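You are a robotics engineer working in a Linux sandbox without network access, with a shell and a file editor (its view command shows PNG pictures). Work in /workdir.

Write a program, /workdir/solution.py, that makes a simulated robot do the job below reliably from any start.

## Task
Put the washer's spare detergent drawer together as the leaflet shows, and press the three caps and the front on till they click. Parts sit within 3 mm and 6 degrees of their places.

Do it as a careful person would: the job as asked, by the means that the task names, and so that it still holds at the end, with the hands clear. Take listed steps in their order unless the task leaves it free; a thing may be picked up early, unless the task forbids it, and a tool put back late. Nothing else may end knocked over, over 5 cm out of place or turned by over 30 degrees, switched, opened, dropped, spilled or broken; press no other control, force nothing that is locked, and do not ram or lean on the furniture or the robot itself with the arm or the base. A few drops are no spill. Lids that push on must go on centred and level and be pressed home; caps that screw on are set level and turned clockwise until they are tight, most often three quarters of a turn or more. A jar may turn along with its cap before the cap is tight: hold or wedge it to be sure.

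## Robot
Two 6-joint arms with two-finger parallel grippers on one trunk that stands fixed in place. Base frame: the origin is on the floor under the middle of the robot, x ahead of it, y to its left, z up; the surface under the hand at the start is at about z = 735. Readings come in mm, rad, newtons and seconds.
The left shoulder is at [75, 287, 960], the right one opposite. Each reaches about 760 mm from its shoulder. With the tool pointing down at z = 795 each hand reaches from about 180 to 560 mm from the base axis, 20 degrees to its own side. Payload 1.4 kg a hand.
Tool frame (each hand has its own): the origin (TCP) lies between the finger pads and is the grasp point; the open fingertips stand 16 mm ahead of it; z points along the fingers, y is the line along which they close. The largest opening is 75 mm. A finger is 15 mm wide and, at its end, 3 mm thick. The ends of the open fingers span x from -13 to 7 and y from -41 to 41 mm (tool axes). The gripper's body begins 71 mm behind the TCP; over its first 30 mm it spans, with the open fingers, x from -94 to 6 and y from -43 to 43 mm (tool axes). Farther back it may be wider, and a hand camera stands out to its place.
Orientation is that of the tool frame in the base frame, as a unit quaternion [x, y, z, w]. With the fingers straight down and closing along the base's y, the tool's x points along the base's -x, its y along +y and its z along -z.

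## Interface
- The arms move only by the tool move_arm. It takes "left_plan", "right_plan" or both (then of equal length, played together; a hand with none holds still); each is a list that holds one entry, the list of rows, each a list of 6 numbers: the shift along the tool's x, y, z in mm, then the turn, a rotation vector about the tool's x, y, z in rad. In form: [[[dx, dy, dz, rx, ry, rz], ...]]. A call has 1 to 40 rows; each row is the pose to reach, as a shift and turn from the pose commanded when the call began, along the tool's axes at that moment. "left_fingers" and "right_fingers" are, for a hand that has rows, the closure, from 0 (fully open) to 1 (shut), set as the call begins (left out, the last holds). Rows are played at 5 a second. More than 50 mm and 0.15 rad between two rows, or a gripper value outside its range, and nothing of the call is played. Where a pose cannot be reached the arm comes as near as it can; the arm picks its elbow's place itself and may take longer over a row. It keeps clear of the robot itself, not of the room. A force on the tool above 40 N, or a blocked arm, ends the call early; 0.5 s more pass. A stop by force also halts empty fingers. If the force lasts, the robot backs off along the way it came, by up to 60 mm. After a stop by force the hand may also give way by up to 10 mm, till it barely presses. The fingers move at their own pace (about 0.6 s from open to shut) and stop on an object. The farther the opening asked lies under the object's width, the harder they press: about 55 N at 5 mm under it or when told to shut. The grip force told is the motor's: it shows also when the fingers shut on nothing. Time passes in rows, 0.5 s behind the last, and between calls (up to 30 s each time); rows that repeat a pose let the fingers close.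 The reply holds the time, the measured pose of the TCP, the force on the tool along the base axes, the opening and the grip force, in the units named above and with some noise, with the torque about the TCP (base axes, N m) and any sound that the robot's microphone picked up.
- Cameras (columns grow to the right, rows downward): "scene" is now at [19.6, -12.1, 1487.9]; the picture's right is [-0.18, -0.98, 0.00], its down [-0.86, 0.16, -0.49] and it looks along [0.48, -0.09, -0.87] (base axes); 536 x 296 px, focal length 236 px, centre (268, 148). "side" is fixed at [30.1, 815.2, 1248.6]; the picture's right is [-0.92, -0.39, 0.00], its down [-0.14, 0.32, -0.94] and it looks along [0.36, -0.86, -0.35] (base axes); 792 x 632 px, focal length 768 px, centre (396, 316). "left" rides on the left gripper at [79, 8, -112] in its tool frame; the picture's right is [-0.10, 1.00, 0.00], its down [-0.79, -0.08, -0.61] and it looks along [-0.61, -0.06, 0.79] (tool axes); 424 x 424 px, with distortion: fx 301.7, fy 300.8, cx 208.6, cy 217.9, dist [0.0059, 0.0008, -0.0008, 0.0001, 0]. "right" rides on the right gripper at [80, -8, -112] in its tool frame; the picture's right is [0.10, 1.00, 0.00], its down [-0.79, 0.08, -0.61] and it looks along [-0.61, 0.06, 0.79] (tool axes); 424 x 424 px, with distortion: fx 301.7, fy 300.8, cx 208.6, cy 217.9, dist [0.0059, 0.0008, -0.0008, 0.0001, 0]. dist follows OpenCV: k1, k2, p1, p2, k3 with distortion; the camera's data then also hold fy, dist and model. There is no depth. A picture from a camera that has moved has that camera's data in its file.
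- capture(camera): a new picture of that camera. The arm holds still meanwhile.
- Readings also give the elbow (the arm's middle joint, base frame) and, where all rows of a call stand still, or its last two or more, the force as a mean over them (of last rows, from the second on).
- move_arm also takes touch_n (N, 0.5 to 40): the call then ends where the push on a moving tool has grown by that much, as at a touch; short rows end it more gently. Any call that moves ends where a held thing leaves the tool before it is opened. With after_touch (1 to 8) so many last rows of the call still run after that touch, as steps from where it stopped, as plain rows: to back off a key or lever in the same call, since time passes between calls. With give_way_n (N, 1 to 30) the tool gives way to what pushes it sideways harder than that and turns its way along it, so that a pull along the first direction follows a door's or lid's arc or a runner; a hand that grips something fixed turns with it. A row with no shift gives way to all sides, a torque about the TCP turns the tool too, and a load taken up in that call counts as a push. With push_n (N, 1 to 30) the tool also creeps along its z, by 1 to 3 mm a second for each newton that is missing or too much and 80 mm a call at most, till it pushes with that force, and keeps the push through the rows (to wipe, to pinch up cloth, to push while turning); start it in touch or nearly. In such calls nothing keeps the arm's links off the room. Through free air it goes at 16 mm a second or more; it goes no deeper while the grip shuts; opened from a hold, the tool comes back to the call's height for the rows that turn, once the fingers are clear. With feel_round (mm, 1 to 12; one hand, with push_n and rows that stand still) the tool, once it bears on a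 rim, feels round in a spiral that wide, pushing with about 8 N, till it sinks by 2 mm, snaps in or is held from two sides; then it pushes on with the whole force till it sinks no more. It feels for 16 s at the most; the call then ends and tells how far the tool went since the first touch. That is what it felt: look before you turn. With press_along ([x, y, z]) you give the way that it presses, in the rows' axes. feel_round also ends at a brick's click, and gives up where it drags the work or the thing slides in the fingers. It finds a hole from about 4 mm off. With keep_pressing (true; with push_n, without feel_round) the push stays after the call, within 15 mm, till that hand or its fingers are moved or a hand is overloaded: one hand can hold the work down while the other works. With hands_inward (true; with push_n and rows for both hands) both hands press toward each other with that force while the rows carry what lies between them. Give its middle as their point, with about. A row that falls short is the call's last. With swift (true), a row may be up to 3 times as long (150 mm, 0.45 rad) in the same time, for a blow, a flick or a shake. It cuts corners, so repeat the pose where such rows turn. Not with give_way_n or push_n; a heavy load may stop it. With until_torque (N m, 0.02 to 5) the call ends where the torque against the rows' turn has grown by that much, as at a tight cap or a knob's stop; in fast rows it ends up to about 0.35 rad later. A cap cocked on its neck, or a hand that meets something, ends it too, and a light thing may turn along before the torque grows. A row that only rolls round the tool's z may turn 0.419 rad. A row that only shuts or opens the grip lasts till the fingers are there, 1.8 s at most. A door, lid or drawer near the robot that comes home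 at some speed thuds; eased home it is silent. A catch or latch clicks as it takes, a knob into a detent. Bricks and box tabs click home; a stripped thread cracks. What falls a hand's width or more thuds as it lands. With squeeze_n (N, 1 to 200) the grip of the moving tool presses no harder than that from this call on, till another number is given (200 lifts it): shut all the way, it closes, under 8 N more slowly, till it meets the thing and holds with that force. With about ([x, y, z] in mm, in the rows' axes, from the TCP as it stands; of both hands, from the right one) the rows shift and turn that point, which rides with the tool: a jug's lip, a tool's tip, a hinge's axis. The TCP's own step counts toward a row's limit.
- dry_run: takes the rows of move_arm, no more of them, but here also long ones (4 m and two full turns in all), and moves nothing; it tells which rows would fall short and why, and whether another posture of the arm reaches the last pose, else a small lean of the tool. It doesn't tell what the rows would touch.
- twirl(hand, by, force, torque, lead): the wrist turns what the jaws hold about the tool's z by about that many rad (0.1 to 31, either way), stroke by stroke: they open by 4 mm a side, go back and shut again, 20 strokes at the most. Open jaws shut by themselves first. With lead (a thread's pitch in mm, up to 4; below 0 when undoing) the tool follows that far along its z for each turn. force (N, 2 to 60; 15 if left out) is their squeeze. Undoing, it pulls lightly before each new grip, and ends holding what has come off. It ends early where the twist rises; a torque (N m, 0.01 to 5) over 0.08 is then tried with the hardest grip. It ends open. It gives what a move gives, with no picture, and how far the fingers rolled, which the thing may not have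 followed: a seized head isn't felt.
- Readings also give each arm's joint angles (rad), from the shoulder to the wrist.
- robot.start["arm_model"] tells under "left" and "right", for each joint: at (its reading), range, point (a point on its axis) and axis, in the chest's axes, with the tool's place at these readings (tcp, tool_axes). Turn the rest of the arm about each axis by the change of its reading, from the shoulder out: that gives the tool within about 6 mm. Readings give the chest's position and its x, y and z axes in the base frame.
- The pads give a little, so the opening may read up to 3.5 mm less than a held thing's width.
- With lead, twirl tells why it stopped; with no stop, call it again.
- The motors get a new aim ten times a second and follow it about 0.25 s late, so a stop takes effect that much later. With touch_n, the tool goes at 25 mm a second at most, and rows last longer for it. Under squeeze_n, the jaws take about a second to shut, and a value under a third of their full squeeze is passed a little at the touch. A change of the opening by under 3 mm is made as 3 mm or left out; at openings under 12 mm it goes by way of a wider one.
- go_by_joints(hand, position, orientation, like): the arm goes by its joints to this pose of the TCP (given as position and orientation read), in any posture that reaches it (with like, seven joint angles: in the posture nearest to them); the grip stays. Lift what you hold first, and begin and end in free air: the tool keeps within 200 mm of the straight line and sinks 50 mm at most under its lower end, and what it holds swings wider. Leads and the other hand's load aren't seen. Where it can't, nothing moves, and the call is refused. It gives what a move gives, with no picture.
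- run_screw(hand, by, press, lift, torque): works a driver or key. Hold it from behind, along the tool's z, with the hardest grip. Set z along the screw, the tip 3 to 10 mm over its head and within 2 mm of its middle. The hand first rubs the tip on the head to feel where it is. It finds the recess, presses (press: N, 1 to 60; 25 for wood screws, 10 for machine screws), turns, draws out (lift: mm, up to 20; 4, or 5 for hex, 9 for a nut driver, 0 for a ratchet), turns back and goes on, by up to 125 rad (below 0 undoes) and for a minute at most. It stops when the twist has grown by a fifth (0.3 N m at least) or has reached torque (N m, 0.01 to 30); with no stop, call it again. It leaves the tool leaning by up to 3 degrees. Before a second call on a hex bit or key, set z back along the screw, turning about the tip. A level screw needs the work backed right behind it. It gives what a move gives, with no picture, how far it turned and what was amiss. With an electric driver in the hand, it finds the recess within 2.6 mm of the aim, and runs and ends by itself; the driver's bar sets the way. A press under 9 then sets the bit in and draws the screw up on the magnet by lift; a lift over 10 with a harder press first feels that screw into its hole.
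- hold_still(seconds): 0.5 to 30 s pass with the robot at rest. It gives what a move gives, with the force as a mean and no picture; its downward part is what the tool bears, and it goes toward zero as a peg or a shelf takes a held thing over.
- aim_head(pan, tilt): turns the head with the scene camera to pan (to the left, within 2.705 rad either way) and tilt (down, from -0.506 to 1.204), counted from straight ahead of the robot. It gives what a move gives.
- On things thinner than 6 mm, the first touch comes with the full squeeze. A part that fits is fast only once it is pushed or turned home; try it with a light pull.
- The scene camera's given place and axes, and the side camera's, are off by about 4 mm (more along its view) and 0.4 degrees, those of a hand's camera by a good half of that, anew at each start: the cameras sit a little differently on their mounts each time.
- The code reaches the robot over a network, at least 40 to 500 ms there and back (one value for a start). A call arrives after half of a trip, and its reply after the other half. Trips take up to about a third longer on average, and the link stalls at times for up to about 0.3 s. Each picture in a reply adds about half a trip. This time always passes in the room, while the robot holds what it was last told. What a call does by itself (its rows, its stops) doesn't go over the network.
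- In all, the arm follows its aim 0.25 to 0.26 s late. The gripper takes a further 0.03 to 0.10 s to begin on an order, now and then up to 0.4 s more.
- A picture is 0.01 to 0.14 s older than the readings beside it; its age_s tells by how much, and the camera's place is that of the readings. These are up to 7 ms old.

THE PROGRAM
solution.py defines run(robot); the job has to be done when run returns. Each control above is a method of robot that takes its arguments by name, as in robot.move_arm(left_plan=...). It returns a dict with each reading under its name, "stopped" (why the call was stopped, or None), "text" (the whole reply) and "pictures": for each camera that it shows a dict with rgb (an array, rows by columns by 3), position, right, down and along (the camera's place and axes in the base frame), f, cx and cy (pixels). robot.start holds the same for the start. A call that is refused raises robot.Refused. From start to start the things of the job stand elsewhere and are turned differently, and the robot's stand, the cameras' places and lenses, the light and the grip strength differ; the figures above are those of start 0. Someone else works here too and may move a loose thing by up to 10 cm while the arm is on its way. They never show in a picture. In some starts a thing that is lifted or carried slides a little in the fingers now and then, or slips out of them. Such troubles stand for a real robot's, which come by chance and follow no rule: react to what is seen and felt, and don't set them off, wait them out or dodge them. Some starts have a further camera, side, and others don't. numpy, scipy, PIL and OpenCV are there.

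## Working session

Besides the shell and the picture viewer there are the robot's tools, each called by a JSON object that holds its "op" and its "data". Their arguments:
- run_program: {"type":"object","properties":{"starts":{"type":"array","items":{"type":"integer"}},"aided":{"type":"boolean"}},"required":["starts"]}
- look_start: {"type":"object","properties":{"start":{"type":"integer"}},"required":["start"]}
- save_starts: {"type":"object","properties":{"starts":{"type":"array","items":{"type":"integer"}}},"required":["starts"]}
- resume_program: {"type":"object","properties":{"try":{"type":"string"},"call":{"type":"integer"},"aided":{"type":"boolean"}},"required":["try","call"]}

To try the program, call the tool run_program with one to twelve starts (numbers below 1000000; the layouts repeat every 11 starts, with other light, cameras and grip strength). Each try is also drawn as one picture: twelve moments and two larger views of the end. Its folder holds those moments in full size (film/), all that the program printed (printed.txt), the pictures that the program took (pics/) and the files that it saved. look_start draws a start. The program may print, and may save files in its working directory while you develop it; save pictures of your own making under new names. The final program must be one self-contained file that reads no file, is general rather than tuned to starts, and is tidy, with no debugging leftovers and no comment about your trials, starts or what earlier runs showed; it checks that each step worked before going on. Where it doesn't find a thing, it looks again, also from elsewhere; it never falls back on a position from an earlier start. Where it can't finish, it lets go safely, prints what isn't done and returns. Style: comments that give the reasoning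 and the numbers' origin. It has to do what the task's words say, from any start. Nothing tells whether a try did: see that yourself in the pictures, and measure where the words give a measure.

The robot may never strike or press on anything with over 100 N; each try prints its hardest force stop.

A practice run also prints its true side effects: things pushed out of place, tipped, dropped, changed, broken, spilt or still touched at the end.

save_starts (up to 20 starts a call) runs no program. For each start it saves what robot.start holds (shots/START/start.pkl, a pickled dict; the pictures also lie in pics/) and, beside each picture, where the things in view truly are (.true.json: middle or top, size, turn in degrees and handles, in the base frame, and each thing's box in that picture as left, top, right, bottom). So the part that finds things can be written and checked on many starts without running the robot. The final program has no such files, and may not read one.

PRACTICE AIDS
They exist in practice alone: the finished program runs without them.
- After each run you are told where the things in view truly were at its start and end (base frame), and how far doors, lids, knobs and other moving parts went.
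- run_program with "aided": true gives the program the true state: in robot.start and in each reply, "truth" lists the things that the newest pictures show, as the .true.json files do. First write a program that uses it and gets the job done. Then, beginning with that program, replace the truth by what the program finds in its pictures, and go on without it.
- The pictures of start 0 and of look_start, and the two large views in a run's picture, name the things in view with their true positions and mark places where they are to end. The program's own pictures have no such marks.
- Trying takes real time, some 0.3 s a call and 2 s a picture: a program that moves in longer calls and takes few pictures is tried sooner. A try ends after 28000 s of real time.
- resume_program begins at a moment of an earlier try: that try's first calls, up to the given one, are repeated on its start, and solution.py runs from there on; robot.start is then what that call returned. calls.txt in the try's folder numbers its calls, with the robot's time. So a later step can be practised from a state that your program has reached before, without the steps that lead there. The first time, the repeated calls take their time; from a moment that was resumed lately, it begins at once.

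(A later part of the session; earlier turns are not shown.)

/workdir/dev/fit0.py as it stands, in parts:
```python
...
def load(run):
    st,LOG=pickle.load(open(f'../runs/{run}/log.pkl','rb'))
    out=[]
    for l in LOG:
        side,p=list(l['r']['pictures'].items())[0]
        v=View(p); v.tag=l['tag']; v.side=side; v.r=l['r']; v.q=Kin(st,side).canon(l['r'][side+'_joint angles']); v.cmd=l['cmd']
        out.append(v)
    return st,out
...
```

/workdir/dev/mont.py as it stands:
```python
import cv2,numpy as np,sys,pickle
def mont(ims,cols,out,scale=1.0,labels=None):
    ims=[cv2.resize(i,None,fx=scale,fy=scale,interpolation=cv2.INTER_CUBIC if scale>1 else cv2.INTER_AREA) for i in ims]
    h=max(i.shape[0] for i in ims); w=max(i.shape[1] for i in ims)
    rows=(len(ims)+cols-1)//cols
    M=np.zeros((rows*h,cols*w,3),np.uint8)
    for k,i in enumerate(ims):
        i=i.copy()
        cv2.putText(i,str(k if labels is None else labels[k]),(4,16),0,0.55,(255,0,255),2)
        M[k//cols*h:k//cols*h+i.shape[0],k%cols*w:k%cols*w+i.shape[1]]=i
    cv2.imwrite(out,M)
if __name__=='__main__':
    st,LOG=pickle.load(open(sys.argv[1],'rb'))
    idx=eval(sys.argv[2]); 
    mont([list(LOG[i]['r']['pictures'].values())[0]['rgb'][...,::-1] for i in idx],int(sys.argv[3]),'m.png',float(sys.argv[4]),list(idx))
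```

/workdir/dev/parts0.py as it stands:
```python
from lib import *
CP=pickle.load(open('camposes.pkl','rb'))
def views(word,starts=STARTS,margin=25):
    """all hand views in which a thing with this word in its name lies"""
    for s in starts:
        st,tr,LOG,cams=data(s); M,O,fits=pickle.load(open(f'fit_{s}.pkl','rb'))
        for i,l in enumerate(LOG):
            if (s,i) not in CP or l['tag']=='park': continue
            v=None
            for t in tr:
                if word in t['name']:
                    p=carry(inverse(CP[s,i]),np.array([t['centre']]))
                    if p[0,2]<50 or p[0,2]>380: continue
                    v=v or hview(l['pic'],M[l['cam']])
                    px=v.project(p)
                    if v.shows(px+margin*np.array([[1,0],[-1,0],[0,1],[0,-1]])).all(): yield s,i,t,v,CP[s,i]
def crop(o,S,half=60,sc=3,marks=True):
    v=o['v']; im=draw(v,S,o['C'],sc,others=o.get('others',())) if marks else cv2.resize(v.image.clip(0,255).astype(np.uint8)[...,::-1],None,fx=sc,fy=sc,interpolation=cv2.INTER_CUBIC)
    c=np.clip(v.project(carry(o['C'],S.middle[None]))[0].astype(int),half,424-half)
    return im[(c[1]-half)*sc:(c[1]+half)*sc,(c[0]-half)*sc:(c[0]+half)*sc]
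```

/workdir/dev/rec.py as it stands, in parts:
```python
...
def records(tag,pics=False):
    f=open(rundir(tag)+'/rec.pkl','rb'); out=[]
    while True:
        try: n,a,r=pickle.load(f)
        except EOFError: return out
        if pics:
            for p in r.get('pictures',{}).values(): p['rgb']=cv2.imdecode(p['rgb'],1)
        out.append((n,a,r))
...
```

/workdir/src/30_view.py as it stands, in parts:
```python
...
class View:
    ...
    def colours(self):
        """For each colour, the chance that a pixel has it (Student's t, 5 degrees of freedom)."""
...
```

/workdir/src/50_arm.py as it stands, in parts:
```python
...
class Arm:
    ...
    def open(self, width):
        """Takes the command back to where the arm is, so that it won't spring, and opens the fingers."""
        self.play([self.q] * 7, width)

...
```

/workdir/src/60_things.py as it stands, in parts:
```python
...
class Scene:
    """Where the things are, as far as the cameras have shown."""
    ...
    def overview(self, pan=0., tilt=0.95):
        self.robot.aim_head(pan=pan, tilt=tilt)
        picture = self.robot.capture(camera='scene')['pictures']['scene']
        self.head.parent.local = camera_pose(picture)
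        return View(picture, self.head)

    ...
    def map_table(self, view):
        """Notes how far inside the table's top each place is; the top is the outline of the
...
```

```bash
cd /workdir; cat runs/016_start26/log.txt; ls runs/016_start26 runs/016_start26/pics; for s in 22 23 24 25 27 28 29; do echo "== $s"; grep -E "LAY|PART|hop|gripped|stood|TROUBLE|BLOCKED|went|rests|END" runs/016_start$s/log.txt | cut -c1-150 | tail -n +3; done
```

```text
  8   20       hunt board 0.2 False
 10   22       hunt board 0.2 False
 12   24       hunt board 0.2 False
 12   24 TROUBLE the board with the parts is not to be seen
 12   24 END cpu 2 real 29
runs/016_start26:
calls.txt
film
film.png
log.txt
pics
printed.txt
rec.pkl
solution.py

runs/016_start26/pics:
000_left.json
000_left.png
000_right.json
000_right.png
000_scene.json
000_scene.png
000_side.json
000_side.png
002_left.json
002_left.png
006_right.json
006_right.png
010_scene.json
010_scene.png
012_scene.json
012_scene.png
014_scene.json
014_scene.png
== 22
 36  103 LAY first divider
 38  108   hop first divider right 39.2 29.4 47.4 lean 45 last True [440. -92. 745.]
 47  130    gripped 29.0 29.4 [-3.7 -0.6  3.1  0.1 -0.1  0.2]
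 62  165 PART first divider
 62  165   hop first divider right 13.7 29.4 47.4 lean 15 last True [ 394. -249.  736.]
 70  191    gripped 29.0 29.4 [ 1.8 -1.   3.9  0.2 -0.1  0.1]
 87  233    stood up True [  6.    0.1  12.8  -0.1 -33.4   0.3]
 99  268    went [ 1.5  1.  -1.1  0.4 -0.9 -0.3]
102  273    rests [-0.17 -0.41 -0.12  0.27  0.37  0.08] False
102  273 LAY second divider
104  279   hop second divider right 29.8 29.4 47.4 lean 45 last True [524. -34. 745.]
112  303    gripped 29.0 29.4 [-7.2  0.   6.6  0.1 -0.3  0. ]
126  336 PART second divider
126  336   hop second divider left 11.2 29.4 47.4 lean 15 last True [403. 341. 736.]
134  361    gripped 29.1 29.4 [ 1.5  1.7  2.9 -0.1  0.1 -0.3]
149  399    stood up True [  8.7   0.3   9.7  -0.1 -28.1   1. ]
149  399 BLOCKED the second divider can't be gripped
164  443 PART second divider
164  443   hop second divider left 21.7 29.4 47.4 lean 19 last True [402. 341. 736.]
171  464    gripped 29.1 29.4 [-0.2 -0.6  1.5  0.1 -0.4  0.1]
187  504    stood up True [  8.5   0.3   8.6  -0.  -30.5   1. ]
187  504 BLOCKED the second divider can't be gripped
202  549 PART second divider
202  549   hop second divider left 12.2 29.4 47.4 lean 17 last True [402. 341. 736.]
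209  569    gripped 29.0 29.4 [ 0.8 -0.5  0.9  0.2 -0.1  0.2]
225  610    stood up True [  7.1   0.2  10.4   0.5 -27.4   1.2]
225  610 BLOCKED the second divider can't be gripped
238  652 END cpu 70 real 1000
== 23
 34  100 LAY first divider
 36  106   hop first divider right 29.6 29.4 47.4 lean 45 last True [ 320. -488.  736.]
 44  125    gripped 29.0 29.4 [-6.7 -0.7  4.8  0.3 -0.4  0.3]
 58  158 PART first divider
 58  158   hop first divider right 15.0 29.4 47.4 lean 0 last True [ 487. -517.  736.]
 66  184    gripped 29.4 29.4 [-0.   3.   1.4 -0.7  0.1  0.2]
 82  231    stood up False [0. 0. 0. 0. 0. 0.]
 93  267    went [ 3.2 -2.  31.4 -0.6 -0.8 -0.1]
 98  286    went [-1.1  0.6  2.1 -0.  -0.1 -0.1]
103  294    rests [ 7.31 -0.65  1.22 -0.95 90.99  2.33] False
105  305 TROUBLE the first divider isn't home
108  322 PART first divider
108  322   hop first divider left 17.8 29.4 37.4 lean 10 last True [469. 246. 736.]
116  348    gripped 0.0 29.4 [ 1.5 -0.3  7.2  0.2  0.2 -0. ]
118  353 TROUBLE the first divider isn't rightly between the fingers
121  361 PART first divider
123  371   hop first divider left 40.6 55.9 73.9 lean 19 last False [312. 340. 736.]
131  398    gripped 55.0 55.9 [ 1.8 -0.1  1.3  0.2  0.2  0.2]
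142  421   hop first divider left 7.2 29.4 47.4 lean 0 last True [469. 246. 736.]
149  438    gripped 29.2 29.4 [-0.6  2.5  1.6 -0.2 -0.1 -0.3]
166  484    stood up True [-8.1 -0.   5.   0.  19.6  0.3]
181  529    went [-0.1  1.9 -0.5  0.4  0.1 -0.1]
184  534    rests [-0.08 -0.54  0.89  0.33 -0.37 -0.13] False
184  534 LAY second divider
187  548   hop second divider right 4.9 2.7 22.0 lean 1 last True [ 520. -100.  745.]
194  564    gripped 2.3 2.7 [ 3.2  0.5  3.7 -0.3  0.7  0.2]
210  604 PART second divider
210  604   hop second divider right 17.1 29.4 47.4 lean 1 last True [ 487. -517.  736.]
219  630    gripped 29.2 29.4 [ 1.5 -0.6  3.7  0.3  0.2 -0.1]
235  672    stood up True [  8.5  -0.1  12.5   0.3 -29.5  -0.3]
235  672 BLOCKED the second divider can't be gripped
250  712 PART second divider
250  712   hop second divider right 13.0 29.4 47.4 lean 2 last True [ 486. -517.  736.]
259  740    gripped 29.2 29.4 [ 1.2 -0.6  2.5  0.4 -0.   0.1]
275  787    stood up True [-7.9 -0.1  8.4  1.  22.2 -0.3]
285  819    went [-0.2  0.4  1.5 -0.1 -0.1 -0.1]
288  824    rests [ 0.01 -0.63  1.02  0.19 -0.51  0.08] False
289  832 END cpu 78 real 1212
== 24
 34   91 LAY first divider
 37  104   hop first divider right 31.2 29.4 47.4 lean 45 last True [ 404. -274.  736.]
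 44  120    gripped 28.9 29.4 [-6.5  0.4  4.  -0.1 -0.   0.1]
 58  148 PART first divider
 60  156   hop first divider right 19.8 29.4 47.4 lean 13 last True [ 484. -141.  736.]
 68  178    gripped 29.0 29.4 [ 0.8  1.3  0.5 -0.2 -0.1 -0.1]
 82  211    stood up True [  7.6  -0.2  11.3  -0.1 -28.4  -0.9]
 95  246    went [ 4.3 -3.3 27.3 -0.4 -1.6  0.2]
101  266    went [ 1.1 -1.9 -1.8 -0.4 -0.6 -0.1]
104  270    rests [-0.18  0.05  0.46 -0.06  0.38 -0.06] False
104  270 LAY second divider
106  275   hop second divider right 29.6 29.4 47.4 lean 45 last True [ 424. -274.  736.]
114  292    gripped 28.8 29.4 [-6.8  0.8  5.4 -0.2 -0.1 -0.1]
118  301 TROUBLE the right arm halted: stopped in row 22 (right hand): the held thing left the tool; the commanded pose is now the measured one
125  320 PART second divider
125  320   hop second divider right 15.1 29.4 47.4 lean 1 last True [ 484. -141.  736.]
133  341    gripped 29.0 29.4 [-1.3 -0.5  1.2 -0.1 -0.2  0.2]
150  382    stood up True [ 10.9  -0.1  11.4  -0.3 -32.8  -0.4]
150  382 BLOCKED the second divider can't be gripped
166  425 PART second divider
166  425   hop second divider right 16.5 29.4 47.4 lean 1 last True [ 504. -141.  736.]
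175  452    gripped 29.2 29.4 [ 0.8 -2.8  3.7  0.8  0.2  0.1]
191  495    stood up True [-6.9 -0.1  6.9  0.7  1.8 -0.1]
199  521    went [ 0.8 -2.2 34.3 -0.9  0.  -0. ]
201  532    went [-2.  -3.8 34.1 -0.3 -0.1 -0.5]
216  567    went [ 0.9 -1.5 29.5 -0.2 -0.1  0.1]
221  584    went [-1.5 -0.6  1.2 -0.1  0.2  0. ]
224  589    rests [-0.08 -0.16  1.83 -0.55 -1.   -0.44] False
239  613    rests [-0.02 -0.04  1.94 -0.26 -0.77 -0.06] False
240  621 END cpu 64 real 936
== 25
 35   93 LAY first divider
 39  109   hop first divider right 31.8 29.4 47.4 lean 45 last True [474.  84. 745.]
 47  127    gripped 29.0 29.4 [-6.5  0.8  5.6 -0.1  0.  -0. ]
 51  138 TROUBLE the right arm halted: stopped in row 33 (right hand): the held thing left the tool; the commanded pose is now the measured one
 59  168 PART first divider
 59  168   hop first divider left 10.1 29.4 47.4 lean 1 last True [383. 314. 736.]
 68  192    gripped 29.0 29.4 [ 3.8 -0.4  3.4  0.3  0.1  0.4]
 86  238    stood up True [ 5.1 -0.   8.7 -0.  -9.4  0.1]
 86  238 BLOCKED the first divider can't be gripped
103  284 PART first divider
103  284   hop first divider left 8.8 29.4 47.4 lean 1 last True [383. 314. 736.]
111  304    gripped 29.0 29.4 [ 5.   1.2  1.5 -0.6  0.5  0.7]
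129  350    stood up True [  5.8  -0.1   9.4   0.4 -17.7  -0.3]
129  350 BLOCKED the first divider can't be gripped
145  395 PART first divider
145  395   hop first divider left 7.0 29.4 47.4 lean 0 last True [383. 314. 736.]
153  416    gripped 0.0 29.4 [ 3.  -0.7 -0.6  0.5  0.7  0.4]
155  421 TROUBLE the first divider isn't rightly between the fingers
155  421 LAY second divider
158  431   hop second divider right 4.4 2.7 22.0 lean 0 last True [ 500. -100.  745.]
165  445    gripped 2.3 2.7 [ 1.4 -1.3 -0.1 -0.1  0.2  0.2]
180  478 PART second divider
180  478   hop second divider right 13.9 29.4 47.4 lean 1 last True [ 469. -445.  736.]
189  501    gripped 29.0 29.4 [ 0.9 -1.3  3.5  0.3  0.2  0.1]
206  542    stood up False [-0.  0.  0.  0.  0.  0.]
217  572    went [-2.2  2.6  3.9  0.2  0.6  0.2]
220  577    rests [-0.36 -0.17  4.28  0.28  0.04  0.03] False
237  615    rests [ 0.1  -0.06  0.02  0.24  0.39  0.09] False
238  623 END cpu 67 real 939
== 27
 34   94 LAY first divider
 38  111   hop first divider right 30.8 29.4 47.4 lean 45 last True [ 404. -274.  736.]
 47  133    gripped 28.8 29.4 [-8.3  0.1  6.  -0.  -0.1  0.3]
 61  162 PART first divider
 61  162   hop first divider right 21.1 29.4 47.4 lean 15 last True [ 482. -130.  736.]
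 69  184    gripped 28.8 29.4 [ 1.4  1.7 -0.1 -0.2  0.1 -0.4]
 85  221    stood up True [  7.9  -0.2  12.4  -0.1 -38.   -0.6]
 85  221 BLOCKED the first divider can't be gripped
100  262 PART first divider
100  262   hop first divider right 17.3 29.4 47.4 lean 3 last True [ 521. -130.  736.]
109  290    gripped 29.1 29.4 [-1.   0.3  4.  -0.  -0.1 -0.1]
125  334    stood up True [-6.7 -0.1  6.4  0.4 10.9  0.1]
132  358    went [-0.1  2.2 31.1 -0.   0.1  0. ]
137  376    went [-2.9  0.5  1.9  0.3  0.4 -0.2]
140  380    rests [-0.25  0.61  0.67  0.26 -1.1   0.19] False
140  380 LAY second divider
142  384   hop second divider right 29.6 29.4 47.4 lean 45 last True [ 404. -274.  736.]
150  407    gripped 28.8 29.4 [-6.6  1.5  4.  -0.4 -0.1 -0. ]
164  436 PART second divider
164  436   hop second divider right 15.8 29.4 47.4 lean 0 last True [ 481. -130.  736.]
172  457    gripped 29.1 29.4 [ 0.5 -0.5  1.7 -0.1  0.2  0. ]
188  498    stood up True [  7.3  -0.    9.2  -0.3 -26.9  -0.4]
188  498 BLOCKED the second divider can't be gripped
204  542 PART second divider
204  542   hop second divider right 14.6 29.4 47.4 lean 2 last True [ 481. -130.  736.]
213  567    gripped 28.8 29.4 [-0.9  0.1  2.6 -0.1 -0.1  0.2]
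229  609    stood up True [  7.5  -0.1   7.7  -0.1 -27.2  -0.6]
229  609 BLOCKED the second divider can't be gripped
242  646 PART second divider
242  646   hop second divider right 15.1 29.4 47.4 lean 1 last True [ 481. -130.  736.]
251  670    gripped 29.1 29.4 [-1.7  0.7  2.3 -0.3 -0.1  0.1]
266  709    stood up True [  7.8  -0.1   9.3  -0.1 -30.4  -0.7]
281  752    went [-0.2 -2.1 -1.9 -0.3 -0.3 -0.2]
284  756    rests [ 0.38  0.23  0.39  0.02 -0.23 -0.45] False
285  763 END cpu 74 real 1132
== 28
 34  100 LAY first divider
 36  106   hop first divider right 30.2 29.4 47.4 lean 46 last True [484. -66. 745.]
 45  132    gripped 28.9 29.4 [-8.1 -1.1  6.6  0.1  0.   0.4]
 59  166 PART first divider
 59  166   hop first divider left 19.9 29.4 47.4 lean 30 last True [385. 186. 736.]
 67  192    gripped 28.9 29.4 [ 1.  -0.8  0.7  0.1 -0.2  0.1]
 83  231    stood up False [0. 0. 0. 0. 0. 0.]
 97  280    went [-79.3 -31.  -12.3  -8.7  19.5  -0.6]
112  318 TROUBLE the first divider or its seat is not to be seen
126  355 PART first divider
126  355   hop first divider right 17.4 29.4 47.4 lean 15 last True [ 392. -114.  736.]
135  386    gripped 28.9 29.4 [-1.3  0.8  3.6 -0.  -0.4 -0. ]
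152  428    stood up True [  8.    0.1  11.1  -0.6 -31.9  -0. ]
152  428 BLOCKED the first divider can't be gripped
168  482 PART first divider
168  482   hop first divider left 8.2 29.4 47.4 lean 0 last True [421. 389. 737.]
177  508    gripped 28.9 29.4 [-1.7 -0.2  4.3  0.2 -0.1 -0.3]
195  558    stood up True [ 6.5  0.   6.9 -0.7 -8.8  1. ]
203  579 TROUBLE the left arm halted: stopped in row 6 (left hand): the held thing left the tool; the commanded pose is now the measured one
203  579 LAY second divider
204  588 TROUBLE the first divider slipped out of the fingers
226  679 PART second divider
228  687   hop second divider right 0.9 2.7 22.0 lean 0 last True [317.  76. 738.]
234  700    gripped 2.3 2.7 [-0.9  1.3  0.7 -0.6  0.1 -1.6]
252  747    went [-1.3  0.1 -1.2  0.3  0.1 -0.2]
255  752    rests [-0.17  0.03 -0.75 -0.16 -0.16 -0.31] False
256  760 END cpu 100 real 1152
== 29
 35   97 LAY first divider
 38  111   hop first divider right 30.4 29.4 47.4 lean 45 last True [ 404. -306.  736.]
 47  134    gripped 26.4 29.4 [-6.8  1.1  4.  -0.3 -0.3  0. ]
 61  166 PART first divider
 61  166   hop first divider right 21.0 29.4 47.4 lean 15 last True [ 510. -228.  736.]
 69  189    gripped 29.0 29.4 [ 0.  -1.4  2.   0.3 -0.1  0.3]
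 86  228    stood up True [  8.2  -0.1  11.2  -0.4 -31.6  -0.7]
 86  228 BLOCKED the first divider can't be gripped
102  290 PART first divider
102  290   hop first divider left 12.3 29.4 47.4 lean 2 last True [428. 310. 736.]
111  315    gripped 28.9 29.4 [ 0.5 -2.1  2.6  0.3  0.   0.2]
129  359    stood up False [0. 0. 0. 0. 0. 0.]
142  392 TROUBLE the first divider or its seat is not to be seen
162  455 PART first divider
162  455   hop first divider left 12.6 29.4 47.4 lean 16 last True [433. 211. 736.]
168  482   hop first divider left 15.1 29.4 47.4 lean 16 last True [433. 211. 736.]
172  497   hop first divider left 19.8 29.4 47.4 lean 17 last True [433. 211. 736.]
176  510   hop first divider left 21.3 29.4 47.4 lean 16 last True [433. 211. 736.]
180  523   hop first divider left 23.9 29.4 47.4 lean 3 last True [428. 310. 736.]
184  535 TROUBLE the first divider doesn't keep still
184  535 LAY second divider
193  584   hop second divider left 21.9 29.4 47.4 lean 54 last True [300. 432. 736.]
202  621    gripped 28.9 29.4 [10.2 -0.5  4.   0.1  0.3 -0.6]
216  651 PART second divider
216  651   hop second divider left 22.2 29.4 47.4 lean 0 last True [537. 538. 736.]
224  676   hop second divider left 32.9 29.4 47.4 lean 10 last True [537. 538. 736.]
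228  691   hop second divider left 25.0 29.4 47.4 lean 1 last True [537. 538. 736.]
232  703   hop second divider left 27.6 29.4 47.4 lean 16 last True [537. 538. 736.]
238  727   hop second divider left 31.3 29.4 47.4 lean 2 last True [537. 538. 736.]
244  753 TROUBLE the second divider doesn't keep still
247  765 PART second divider
247  765   hop second divider left 37.2 56.8 74.8 lean 6 last False [286. 484. 736.]
251  776   hop second divider left 28.7 29.4 47.4 lean 2 last True [536. 538. 736.]
257  799   hop second divider left 32.2 29.4 47.4 lean 14 last True [536. 538. 736.]
261  813   hop second divider left 32.4 29.4 47.4 lean 0 last True [536. 538. 736.]
265  826   hop second divider left 33.5 55.9 73.9 lean 1 last False [324. 474. 736.]
271  843 TROUBLE the second divider doesn't keep still
274  856 PART second divider
274  856   hop second divider left 36.1 29.4 47.4 lean 13 last True [536. 538. 736.]
278  867   hop second divider left 32.8 56.8 74.8 lean 0 last False [286. 484. 736.]
284  890   hop second divider left 38.6 31.7 49.7 lean 3 last False [324. 474. 736.]
288  902   hop second divider left 36.8 29.4 47.4 lean 16 last False [300. 488. 736.]
296  928    gripped 29.0 29.4 [-0.9 -1.1 -0.8  0.4  0.3 -0.2]
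311  965   hop second divider left 6.3 29.4 47.4 lean 2 last True [430. 231. 736.]
317  992   hop second divider left 9.8 29.4 47.4 lean 14 last True [431. 211. 736.]
321 1008   hop second divider left 11.4 29.4 47.4 lean 1 last True [430. 231. 736.]
325 1020   hop second divider left 33.9 29.4 47.4 lean 8 last True [430. 231. 736.]
329 1033   hop second divider left 14.3 29.4 47.4 lean 16 last True [431. 211. 736.]
335 1056 TROUBLE the second divider doesn't keep still
336 1066 END cpu 326 real 1450
```

View /workdir/runs/016_start26/pics/010_scene.png

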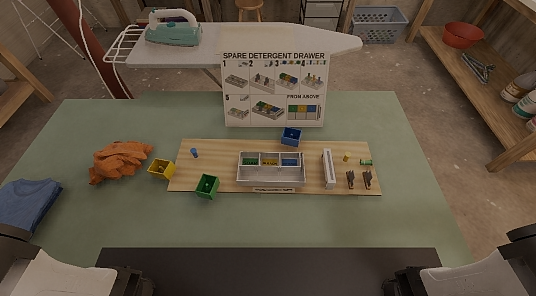

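```bash
cd /workdir; cat dev/mv.py dev/rec.py; cat > dev/t26.py <<'EOF'
from lib3 import *
import lib3
R=records('16:26',True)
class F:
    start=R[0][2]
    def aim_head(s,**k): pass
    def capture(s,camera): return R[8][2]
sc=Scene(F()); v=sc.overview()
print([ (i,r[0]) for i,r in enumerate(R)])
sc.map_table(v); print((sc.top>0).sum())
cols=np.array([[0,120,0],[0,128,255],[255,255,255],[128,128,128],[0,255,0],[0,255,255],[255,0,0]])
im=np.tensordot(v.colours.transpose(1,2,0),cols,1).astype(np.uint8)
cv2.imwrite('/workdir/m.png',cv2.resize(np.vstack([v.image[...,::-1].clip(0,255).astype(np.uint8),im]),None,fx=2,fy=2))
for p in ((120,120),(110,268),(130,400),(170,150)):
    c=v.image[p]; l=np.log(c+20); print(p,c,l[0]-l[1],l[2]-l[1],l[1])
EOF
cd dev; python3 t26.py
```

```text
import sys,glob,cv2,os
sys.path.insert(0,'/workdir/dev')
from mont import mont
d=sys.argv[1] if '/' in sys.argv[1] else glob.glob('/workdir/runs/%03d_start%s'%tuple(map(int,sys.argv[1].split(':'))))[0]
have={int(os.path.basename(f)[1:-4]):f for f in glob.glob(d+'/v*.jpg')}
idx=[]
for a in sys.argv[2].split(','):
    if '-' in a: lo,hi=map(int,a.split('-')); idx+=[i for i in sorted(have) if lo<=i<=hi]
    else: idx.append(min(have,key=lambda i:abs(i-int(a))))
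cols=int(sys.argv[3]) if len(sys.argv)>3 else 3; sc=float(sys.argv[4]) if len(sys.argv)>4 else 0.6
mont([cv2.imread(have[i]) for i in idx],cols,'/workdir/m.png',sc,idx)
import pickle,glob,sys,cv2,numpy as np
np.set_printoptions(suppress=True,linewidth=220,precision=2)
def rundir(tag): return glob.glob('/workdir/runs/%03d_start%s'%tuple(map(int,tag.split(':'))))[0]
def records(tag,pics=False):
    f=open(rundir(tag)+'/rec.pkl','rb'); out=[]
    while True:
        try: n,a,r=pickle.load(f)
        except EOFError: return out
        if pics:
            for p in r.get('pictures',{}).values(): p['rgb']=cv2.imdecode(p['rgb'],1)
        out.append((n,a,r))
def short(t): return ''.join(w[0] for w in t['name'].split())
if __name__=='__main__':
    R=records(sys.argv[1]); lo,hi=map(int,sys.argv[2].split('-')); pat=sys.argv[3] if len(sys.argv)>3 else None
    for i in range(lo,min(hi+1,len(R))):
        n,a,r=R[i]; s='left' if 'left_plan' in a or a.get('camera')=='left' or a.get('hand')=='left' else 'right'
        o='%d %s %s '%(i,n[:4],s[0])
        if s+'_position' in r: o+='t%.1f rows %d %s F%s w%.1f g%.0f %s'%(r['clock'],len(a.get(s+'_plan',[[]])[0]),r[s+'_position'],r[s+'_wrist_force'],r[s+'_width'],r[s+'_gripper_force'],r['stopped'] or '')
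        if pat and n=='capture': o+=' '.join('%s %s y%s t%s'%(short(t),[int(v) for v in t['centre']],t.get('yaw'),t.get('tilt')) for t in r.get('truth',[]) if any(p in t['name'] for p in pat.split(',')))
        print(o[:220])
[(0, 'start'), (1, 'move_arm'), (2, 'capture'), (3, 'move_arm'), (4, 'move_arm'), (5, 'capture'), (6, 'move_arm'), (7, 'aim_head'), (8, 'capture'), (9, 'aim_head'), (10, 'capture'), (11, 'aim_head'), (12, 'capture')]
3683
(120, 120) [103.2  102.21  84.1 ] 0.008052826 -0.16046762 4.805772
(110, 268) [54.46 44.21 33.27] 0.14811039 -0.18679905 4.1621213
(130, 400) [125.79 120.99  97.89] 0.03346157 -0.17889738 4.948681
(170, 150) [110.97  77.5   10.08] 0.2951603 -1.1759176 4.5798087
```

View /workdir/m.png

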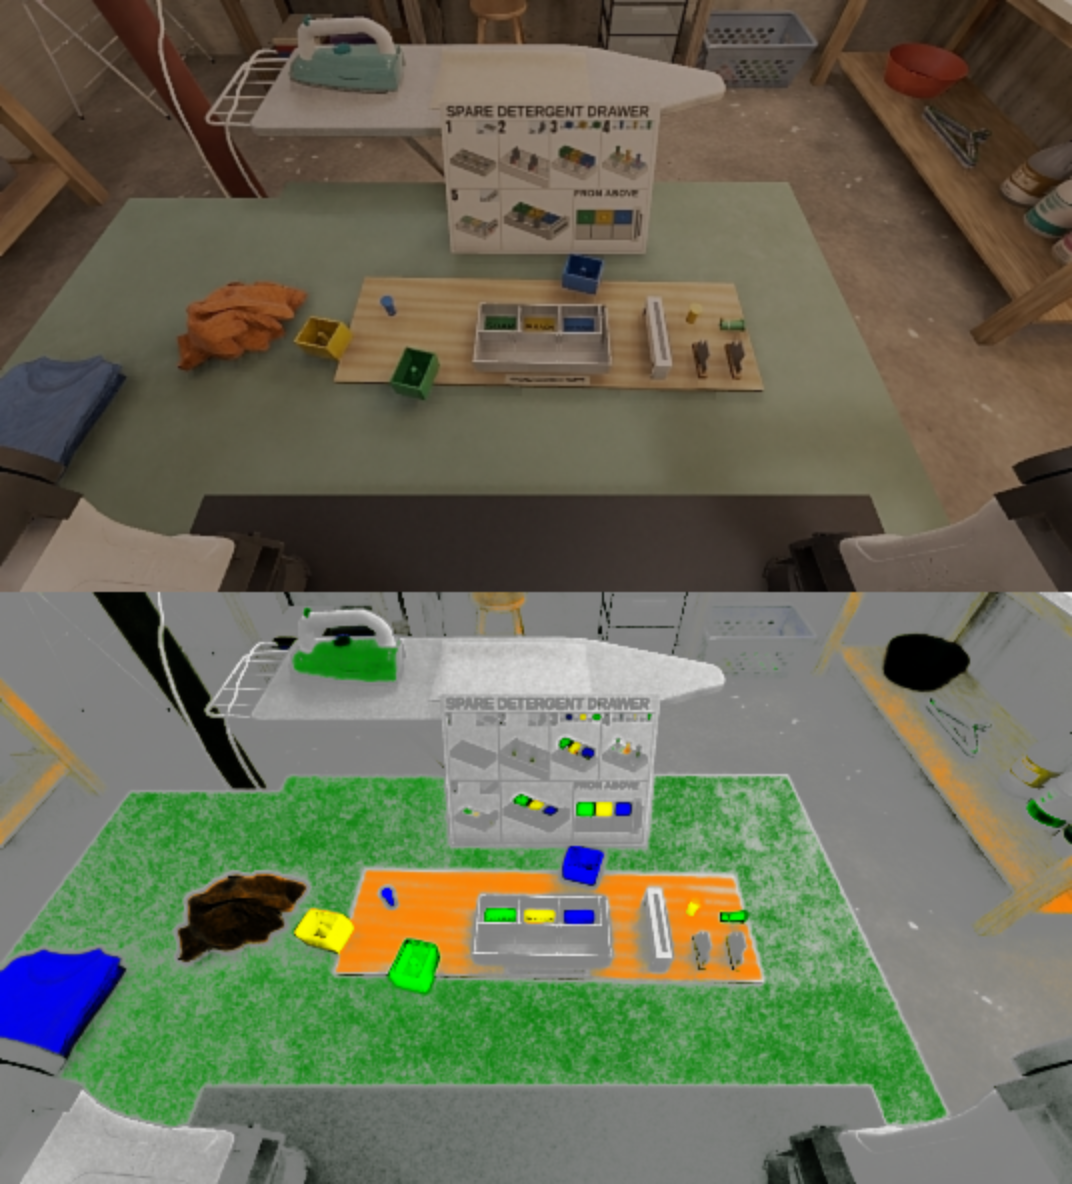

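```bash
cd /workdir; ls shots | head -80; ls shots/* | head -20; cat dev/colstat.py | head -50; cat dev/t_col.py
```

```text
0
1
10
11
12
13
14
15
16
17
18
19
2
3
4
5
6
7
8
9
shots/0:
pics
start.pkl

shots/1:
pics
start.pkl

shots/10:
pics
start.pkl

shots/11:
pics
start.pkl

shots/12:
pics
start.pkl

from parts0 import *
NM=dict(green=GREEN,yellow=YELLOW,blue=BLUE)
SH=dict(shell=Shape(shell_solids(),6),divider=Shape(DIVIDER+STAND),front=Shape(front_solids()),board=Shape(BOARD,10),table=Shape([(box(230,700,-450,450,700,735),TABLE)],50))
for k,c in NM.items(): SH[k+' insert']=Shape(insert_solids(c)); SH[k+' siphon cap']=Shape(cap_solids(c))
def scene(tr):
    out=[]
    for t in tr:
        n=t['name']; k=[k for k in SH if k in n]
        if not k: continue
        k=k[0]; R=rz(t['yaw']*DEG)
        if k=='front' and t['tilt']: R=R@rz(np.pi)@ry(-np.pi/2)
        elif t['tilt']>45: R=R@rz(np.pi)@ry(86*DEG)
        out.append((k,frame(R,t['centre'])@shift(*-SH[k].middle)))
    d=sorted([p for k,p in out if k=='divider'],key=lambda p:p[1,3])[0]
    out.append(('board',d@shift(-335,65,-9))); out.append(('table',np.eye(4)))
    return out
def render(v,W,things,step=2):
    h,w=v.free.shape; px=np.stack(np.meshgrid(np.arange(0,w,step),np.arange(0,h,step)),-1).reshape(-1,2).astype(float)
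    rays=v.ray(px)@W[:3,:3].T; best=np.full(len(px),np.inf); col=np.full(len(px),255,np.uint8)
    for k,p in things:
        t,c=SH[k].hit(carry(inverse(p),W[None,:3,3])[0],rays@p[:3,:3]); m=t<best; best[m]=t[m]; col[m]=c[m]
    col=col.reshape(len(range(0,h,step)),-1); col[v.free[::step,::step]==0]=255
    return col
if __name__=='__main__':
    out=[]
    for s in STARTS:
        st,tr,LOG,cams=data(s); M,O,fits=pickle.load(open(f'fit_{s}.pkl','rb')); th=scene(tr)
        for i,l in enumerate(LOG):
            if l['tag']=='park' or ('shell' in l['tag'] and i%3): continue
            head=l['cam']=='scene'; v=View(l['pic']) if head else hview(l['pic'],M[l['cam']]); W=camera_pose(l['pic']) if head else CP[s,i]; step=1 if head else 3
            col=render(v,W,th,step); im=v.image[::step,::step]; d={}
            for c in COLOURS:
                m=cv2.erode((col==c).astype(np.uint8),np.ones((3,3) if head else (5,5),np.uint8))>0
                if m.sum()>5: d[c]=im[m][::max(1,m.sum()//300)]
            out.append((s,i,l['cam'],d))
    pickle.dump(out,open('colstat.pkl','wb'))
from lib2 import *
C=np.array([(150,200,150),(40,120,200),(255,255,255),(128,128,128),(0,255,0),(0,255,255),(255,80,0)],np.float32)
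ims=[]
for s in (8,0,9,5,6,1):
    r=Fake(s); sc=Scene(r); v=sc.overview()
    ims.append(np.tensordot(v.colours,C,(0,0)).astype(np.uint8)[20:260])
    t=[t for t in r.tr if 'yellow siphon' in t['name']][0]
    if s==8:
        p=v.project(carry(inverse(v.camera.pose),np.array([t['centre']])))[0].astype(int); l=np.log(v.image[p[1]-10:p[1]+10,p[0]-10:p[0]+10]+20); b=l[...,2]-l[...,1]; y,x=np.unravel_index(b.argmin(),b.shape)
        print(b[y-4:y+5,x-4:x+5]); print((l[...,0]-l[...,1])[y-4:y+5,x-4:x+5]); print(l[y-4:y+5,x-4:x+5,1])
mont(ims,2,'../m.png',1.7)
```

{"op": "save_starts", "data": {"starts": [1000,1001,1002,1003,1004,1005,1006,1007,1008,1009,1010,1011,1012,1013,1014,1015,1016,1017,1018,1019]}}

```text
shots/1000: start.pkl, pics/000_scene.true.json, pics/000_right.true.json, pics/000_left.true.json, pics/000_side.true.json
shots/1001: start.pkl, pics/000_scene.true.json, pics/000_right.true.json, pics/000_left.true.json, pics/000_side.true.json
shots/1002: start.pkl, pics/000_scene.true.json, pics/000_right.true.json, pics/000_left.true.json, pics/000_side.true.json
shots/1003: start.pkl, pics/000_scene.true.json, pics/000_right.true.json, pics/000_left.true.json, pics/000_side.true.json
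shots/1004: start.pkl, pics/000_scene.true.json, pics/000_right.true.json, pics/000_left.true.json, pics/000_side.true.json
shots/1005: start.pkl, pics/000_scene.true.json, pics/000_right.true.json, pics/000_left.true.json, pics/000_side.true.json
shots/1006: start.pkl, pics/000_scene.true.json, pics/000_right.true.json, pics/000_left.true.json, pics/000_side.true.json
shots/1007: start.pkl, pics/000_scene.true.json, pics/000_right.true.json, pics/000_left.true.json, pics/000_side.true.json
shots/1008: start.pkl, pics/000_scene.true.json, pics/000_right.true.json, pics/000_left.true.json, pics/000_side.true.json
shots/1009: start.pkl, pics/000_scene.true.json, pics/000_right.true.json, pics/000_left.true.json, pics/000_side.true.json
shots/1010: start.pkl, pics/000_scene.true.json, pics/000_right.true.json, pics/000_left.true.json, pics/000_side.true.json
shots/1011: start.pkl, pics/000_scene.true.json, pics/000_right.true.json, pics/000_left.true.json, pics/000_side.true.json
shots/1012: start.pkl, pics/000_scene.true.json, pics/000_right.true.json, pics/000_left.true.json, pics/000_side.true.json
shots/1013: start.pkl, pics/000_scene.true.json, pics/000_right.true.json, pics/000_left.true.json, pics/000_side.true.json
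shots/1014: start.pkl, pics/000_scene.true.json, pics/000_right.true.json, pics/000_left.true.json, pics/000_side.true.json
shots/1015: start.pkl, pics/000_scene.true.json, pics/000_right.true.json, pics/000_left.true.json, pics/000_side.true.json
shots/1016: start.pkl, pics/000_scene.true.json, pics/000_right.true.json, pics/000_left.true.json, pics/000_side.true.json
shots/1017: start.pkl, pics/000_scene.true.json, pics/000_right.true.json, pics/000_left.true.json, pics/000_side.true.json
shots/1018: start.pkl, pics/000_scene.true.json, pics/000_right.true.json, pics/000_left.true.json, pics/000_side.true.json
shots/1019: start.pkl, pics/000_scene.true.json, pics/000_right.true.json, pics/000_left.true.json, pics/000_side.true.json
```

{"op": "save_starts", "data": {"starts": [1020,1021,1022,1023,1024,1025,1026,1027,1028,1029,1030,1031,1032,1033,1034,1035,1036,1037,1038,1039]}}

```text
shots/1020: start.pkl, pics/000_scene.true.json, pics/000_right.true.json, pics/000_left.true.json, pics/000_side.true.json
shots/1021: start.pkl, pics/000_scene.true.json, pics/000_right.true.json, pics/000_left.true.json, pics/000_side.true.json
shots/1022: start.pkl, pics/000_scene.true.json, pics/000_right.true.json, pics/000_left.true.json, pics/000_side.true.json
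shots/1023: start.pkl, pics/000_scene.true.json, pics/000_right.true.json, pics/000_left.true.json, pics/000_side.true.json
shots/1024: start.pkl, pics/000_scene.true.json, pics/000_right.true.json, pics/000_left.true.json, pics/000_side.true.json
shots/1025: start.pkl, pics/000_scene.true.json, pics/000_right.true.json, pics/000_left.true.json, pics/000_side.true.json
shots/1026: start.pkl, pics/000_scene.true.json, pics/000_right.true.json, pics/000_left.true.json, pics/000_side.true.json
shots/1027: start.pkl, pics/000_scene.true.json, pics/000_right.true.json, pics/000_left.true.json, pics/000_side.true.json
shots/1028: start.pkl, pics/000_scene.true.json, pics/000_right.true.json, pics/000_left.true.json, pics/000_side.true.json
shots/1029: start.pkl, pics/000_scene.true.json, pics/000_right.true.json, pics/000_left.true.json, pics/000_side.true.json
shots/1030: start.pkl, pics/000_scene.true.json, pics/000_right.true.json, pics/000_left.true.json, pics/000_side.true.json
shots/1031: start.pkl, pics/000_scene.true.json, pics/000_right.true.json, pics/000_left.true.json, pics/000_side.true.json
shots/1032: start.pkl, pics/000_scene.true.json, pics/000_right.true.json, pics/000_left.true.json, pics/000_side.true.json
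shots/1033: start.pkl, pics/000_scene.true.json, pics/000_right.true.json, pics/000_left.true.json, pics/000_side.true.json
shots/1034: start.pkl, pics/000_scene.true.json, pics/000_right.true.json, pics/000_left.true.json, pics/000_side.true.json
shots/1035: start.pkl, pics/000_scene.true.json, pics/000_right.true.json, pics/000_left.true.json, pics/000_side.true.json
shots/1036: start.pkl, pics/000_scene.true.json, pics/000_right.true.json, pics/000_left.true.json, pics/000_side.true.json
shots/1037: start.pkl, pics/000_scene.true.json, pics/000_right.true.json, pics/000_left.true.json, pics/000_side.true.json
shots/1038: start.pkl, pics/000_scene.true.json, pics/000_right.true.json, pics/000_left.true.json, pics/000_side.true.json
shots/1039: start.pkl, pics/000_scene.true.json, pics/000_right.true.json, pics/000_left.true.json, pics/000_side.true.json
```

{"op": "save_starts", "data": {"starts": [1040,1041,1042,1043,1044,1045,1046,1047,1048,1049,1050,1051,1052,1053,1054,1055,1056,1057,1058,1059]}}

```text
shots/1040: start.pkl, pics/000_scene.true.json, pics/000_right.true.json, pics/000_left.true.json, pics/000_side.true.json
shots/1041: start.pkl, pics/000_scene.true.json, pics/000_right.true.json, pics/000_left.true.json, pics/000_side.true.json
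shots/1042: start.pkl, pics/000_scene.true.json, pics/000_right.true.json, pics/000_left.true.json, pics/000_side.true.json
shots/1043: start.pkl, pics/000_scene.true.json, pics/000_right.true.json, pics/000_left.true.json, pics/000_side.true.json
shots/1044: start.pkl, pics/000_scene.true.json, pics/000_right.true.json, pics/000_left.true.json, pics/000_side.true.json
shots/1045: start.pkl, pics/000_scene.true.json, pics/000_right.true.json, pics/000_left.true.json, pics/000_side.true.json
shots/1046: start.pkl, pics/000_scene.true.json, pics/000_right.true.json, pics/000_left.true.json, pics/000_side.true.json
shots/1047: start.pkl, pics/000_scene.true.json, pics/000_right.true.json, pics/000_left.true.json, pics/000_side.true.json
shots/1048: start.pkl, pics/000_scene.true.json, pics/000_right.true.json, pics/000_left.true.json, pics/000_side.true.json
shots/1049: start.pkl, pics/000_scene.true.json, pics/000_right.true.json, pics/000_left.true.json, pics/000_side.true.json
shots/1050: start.pkl, pics/000_scene.true.json, pics/000_right.true.json, pics/000_left.true.json, pics/000_side.true.json
shots/1051: start.pkl, pics/000_scene.true.json, pics/000_right.true.json, pics/000_left.true.json, pics/000_side.true.json
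shots/1052: start.pkl, pics/000_scene.true.json, pics/000_right.true.json, pics/000_left.true.json, pics/000_side.true.json
shots/1053: start.pkl, pics/000_scene.true.json, pics/000_right.true.json, pics/000_left.true.json, pics/000_side.true.json
shots/1054: start.pkl, pics/000_scene.true.json, pics/000_right.true.json, pics/000_left.true.json, pics/000_side.true.json
shots/1055: start.pkl, pics/000_scene.true.json, pics/000_right.true.json, pics/000_left.true.json, pics/000_side.true.json
shots/1056: start.pkl, pics/000_scene.true.json, pics/000_right.true.json, pics/000_left.true.json, pics/000_side.true.json
shots/1057: start.pkl, pics/000_scene.true.json, pics/000_right.true.json, pics/000_left.true.json, pics/000_side.true.json
shots/1058: start.pkl, pics/000_scene.true.json, pics/000_right.true.json, pics/000_left.true.json, pics/000_side.true.json
shots/1059: start.pkl, pics/000_scene.true.json, pics/000_right.true.json, pics/000_left.true.json, pics/000_side.true.json
```

```bash
cd /workdir/dev; cat > t27.py <<'EOF'
from lib3 import *
ims={'scene':[],'left':[],'right':[]}; rows=[]
for s in range(1000,1060):
    st=pickle.load(open(f'/workdir/shots/{s}/start.pkl','rb'))
    for c in ims: ims[c].append(st['pictures'][c]['rgb'][...,::-1])
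mont([cv2.resize(i,(268,148)) for i in ims['scene']],7,'/workdir/m0.png',1,list(range(60)))
mont([cv2.resize(i,(150,150)) for i in ims['right']],12,'/workdir/m1.png',1,list(range(60)))
EOF
python3 t27.py
```

```text
(no output)
```

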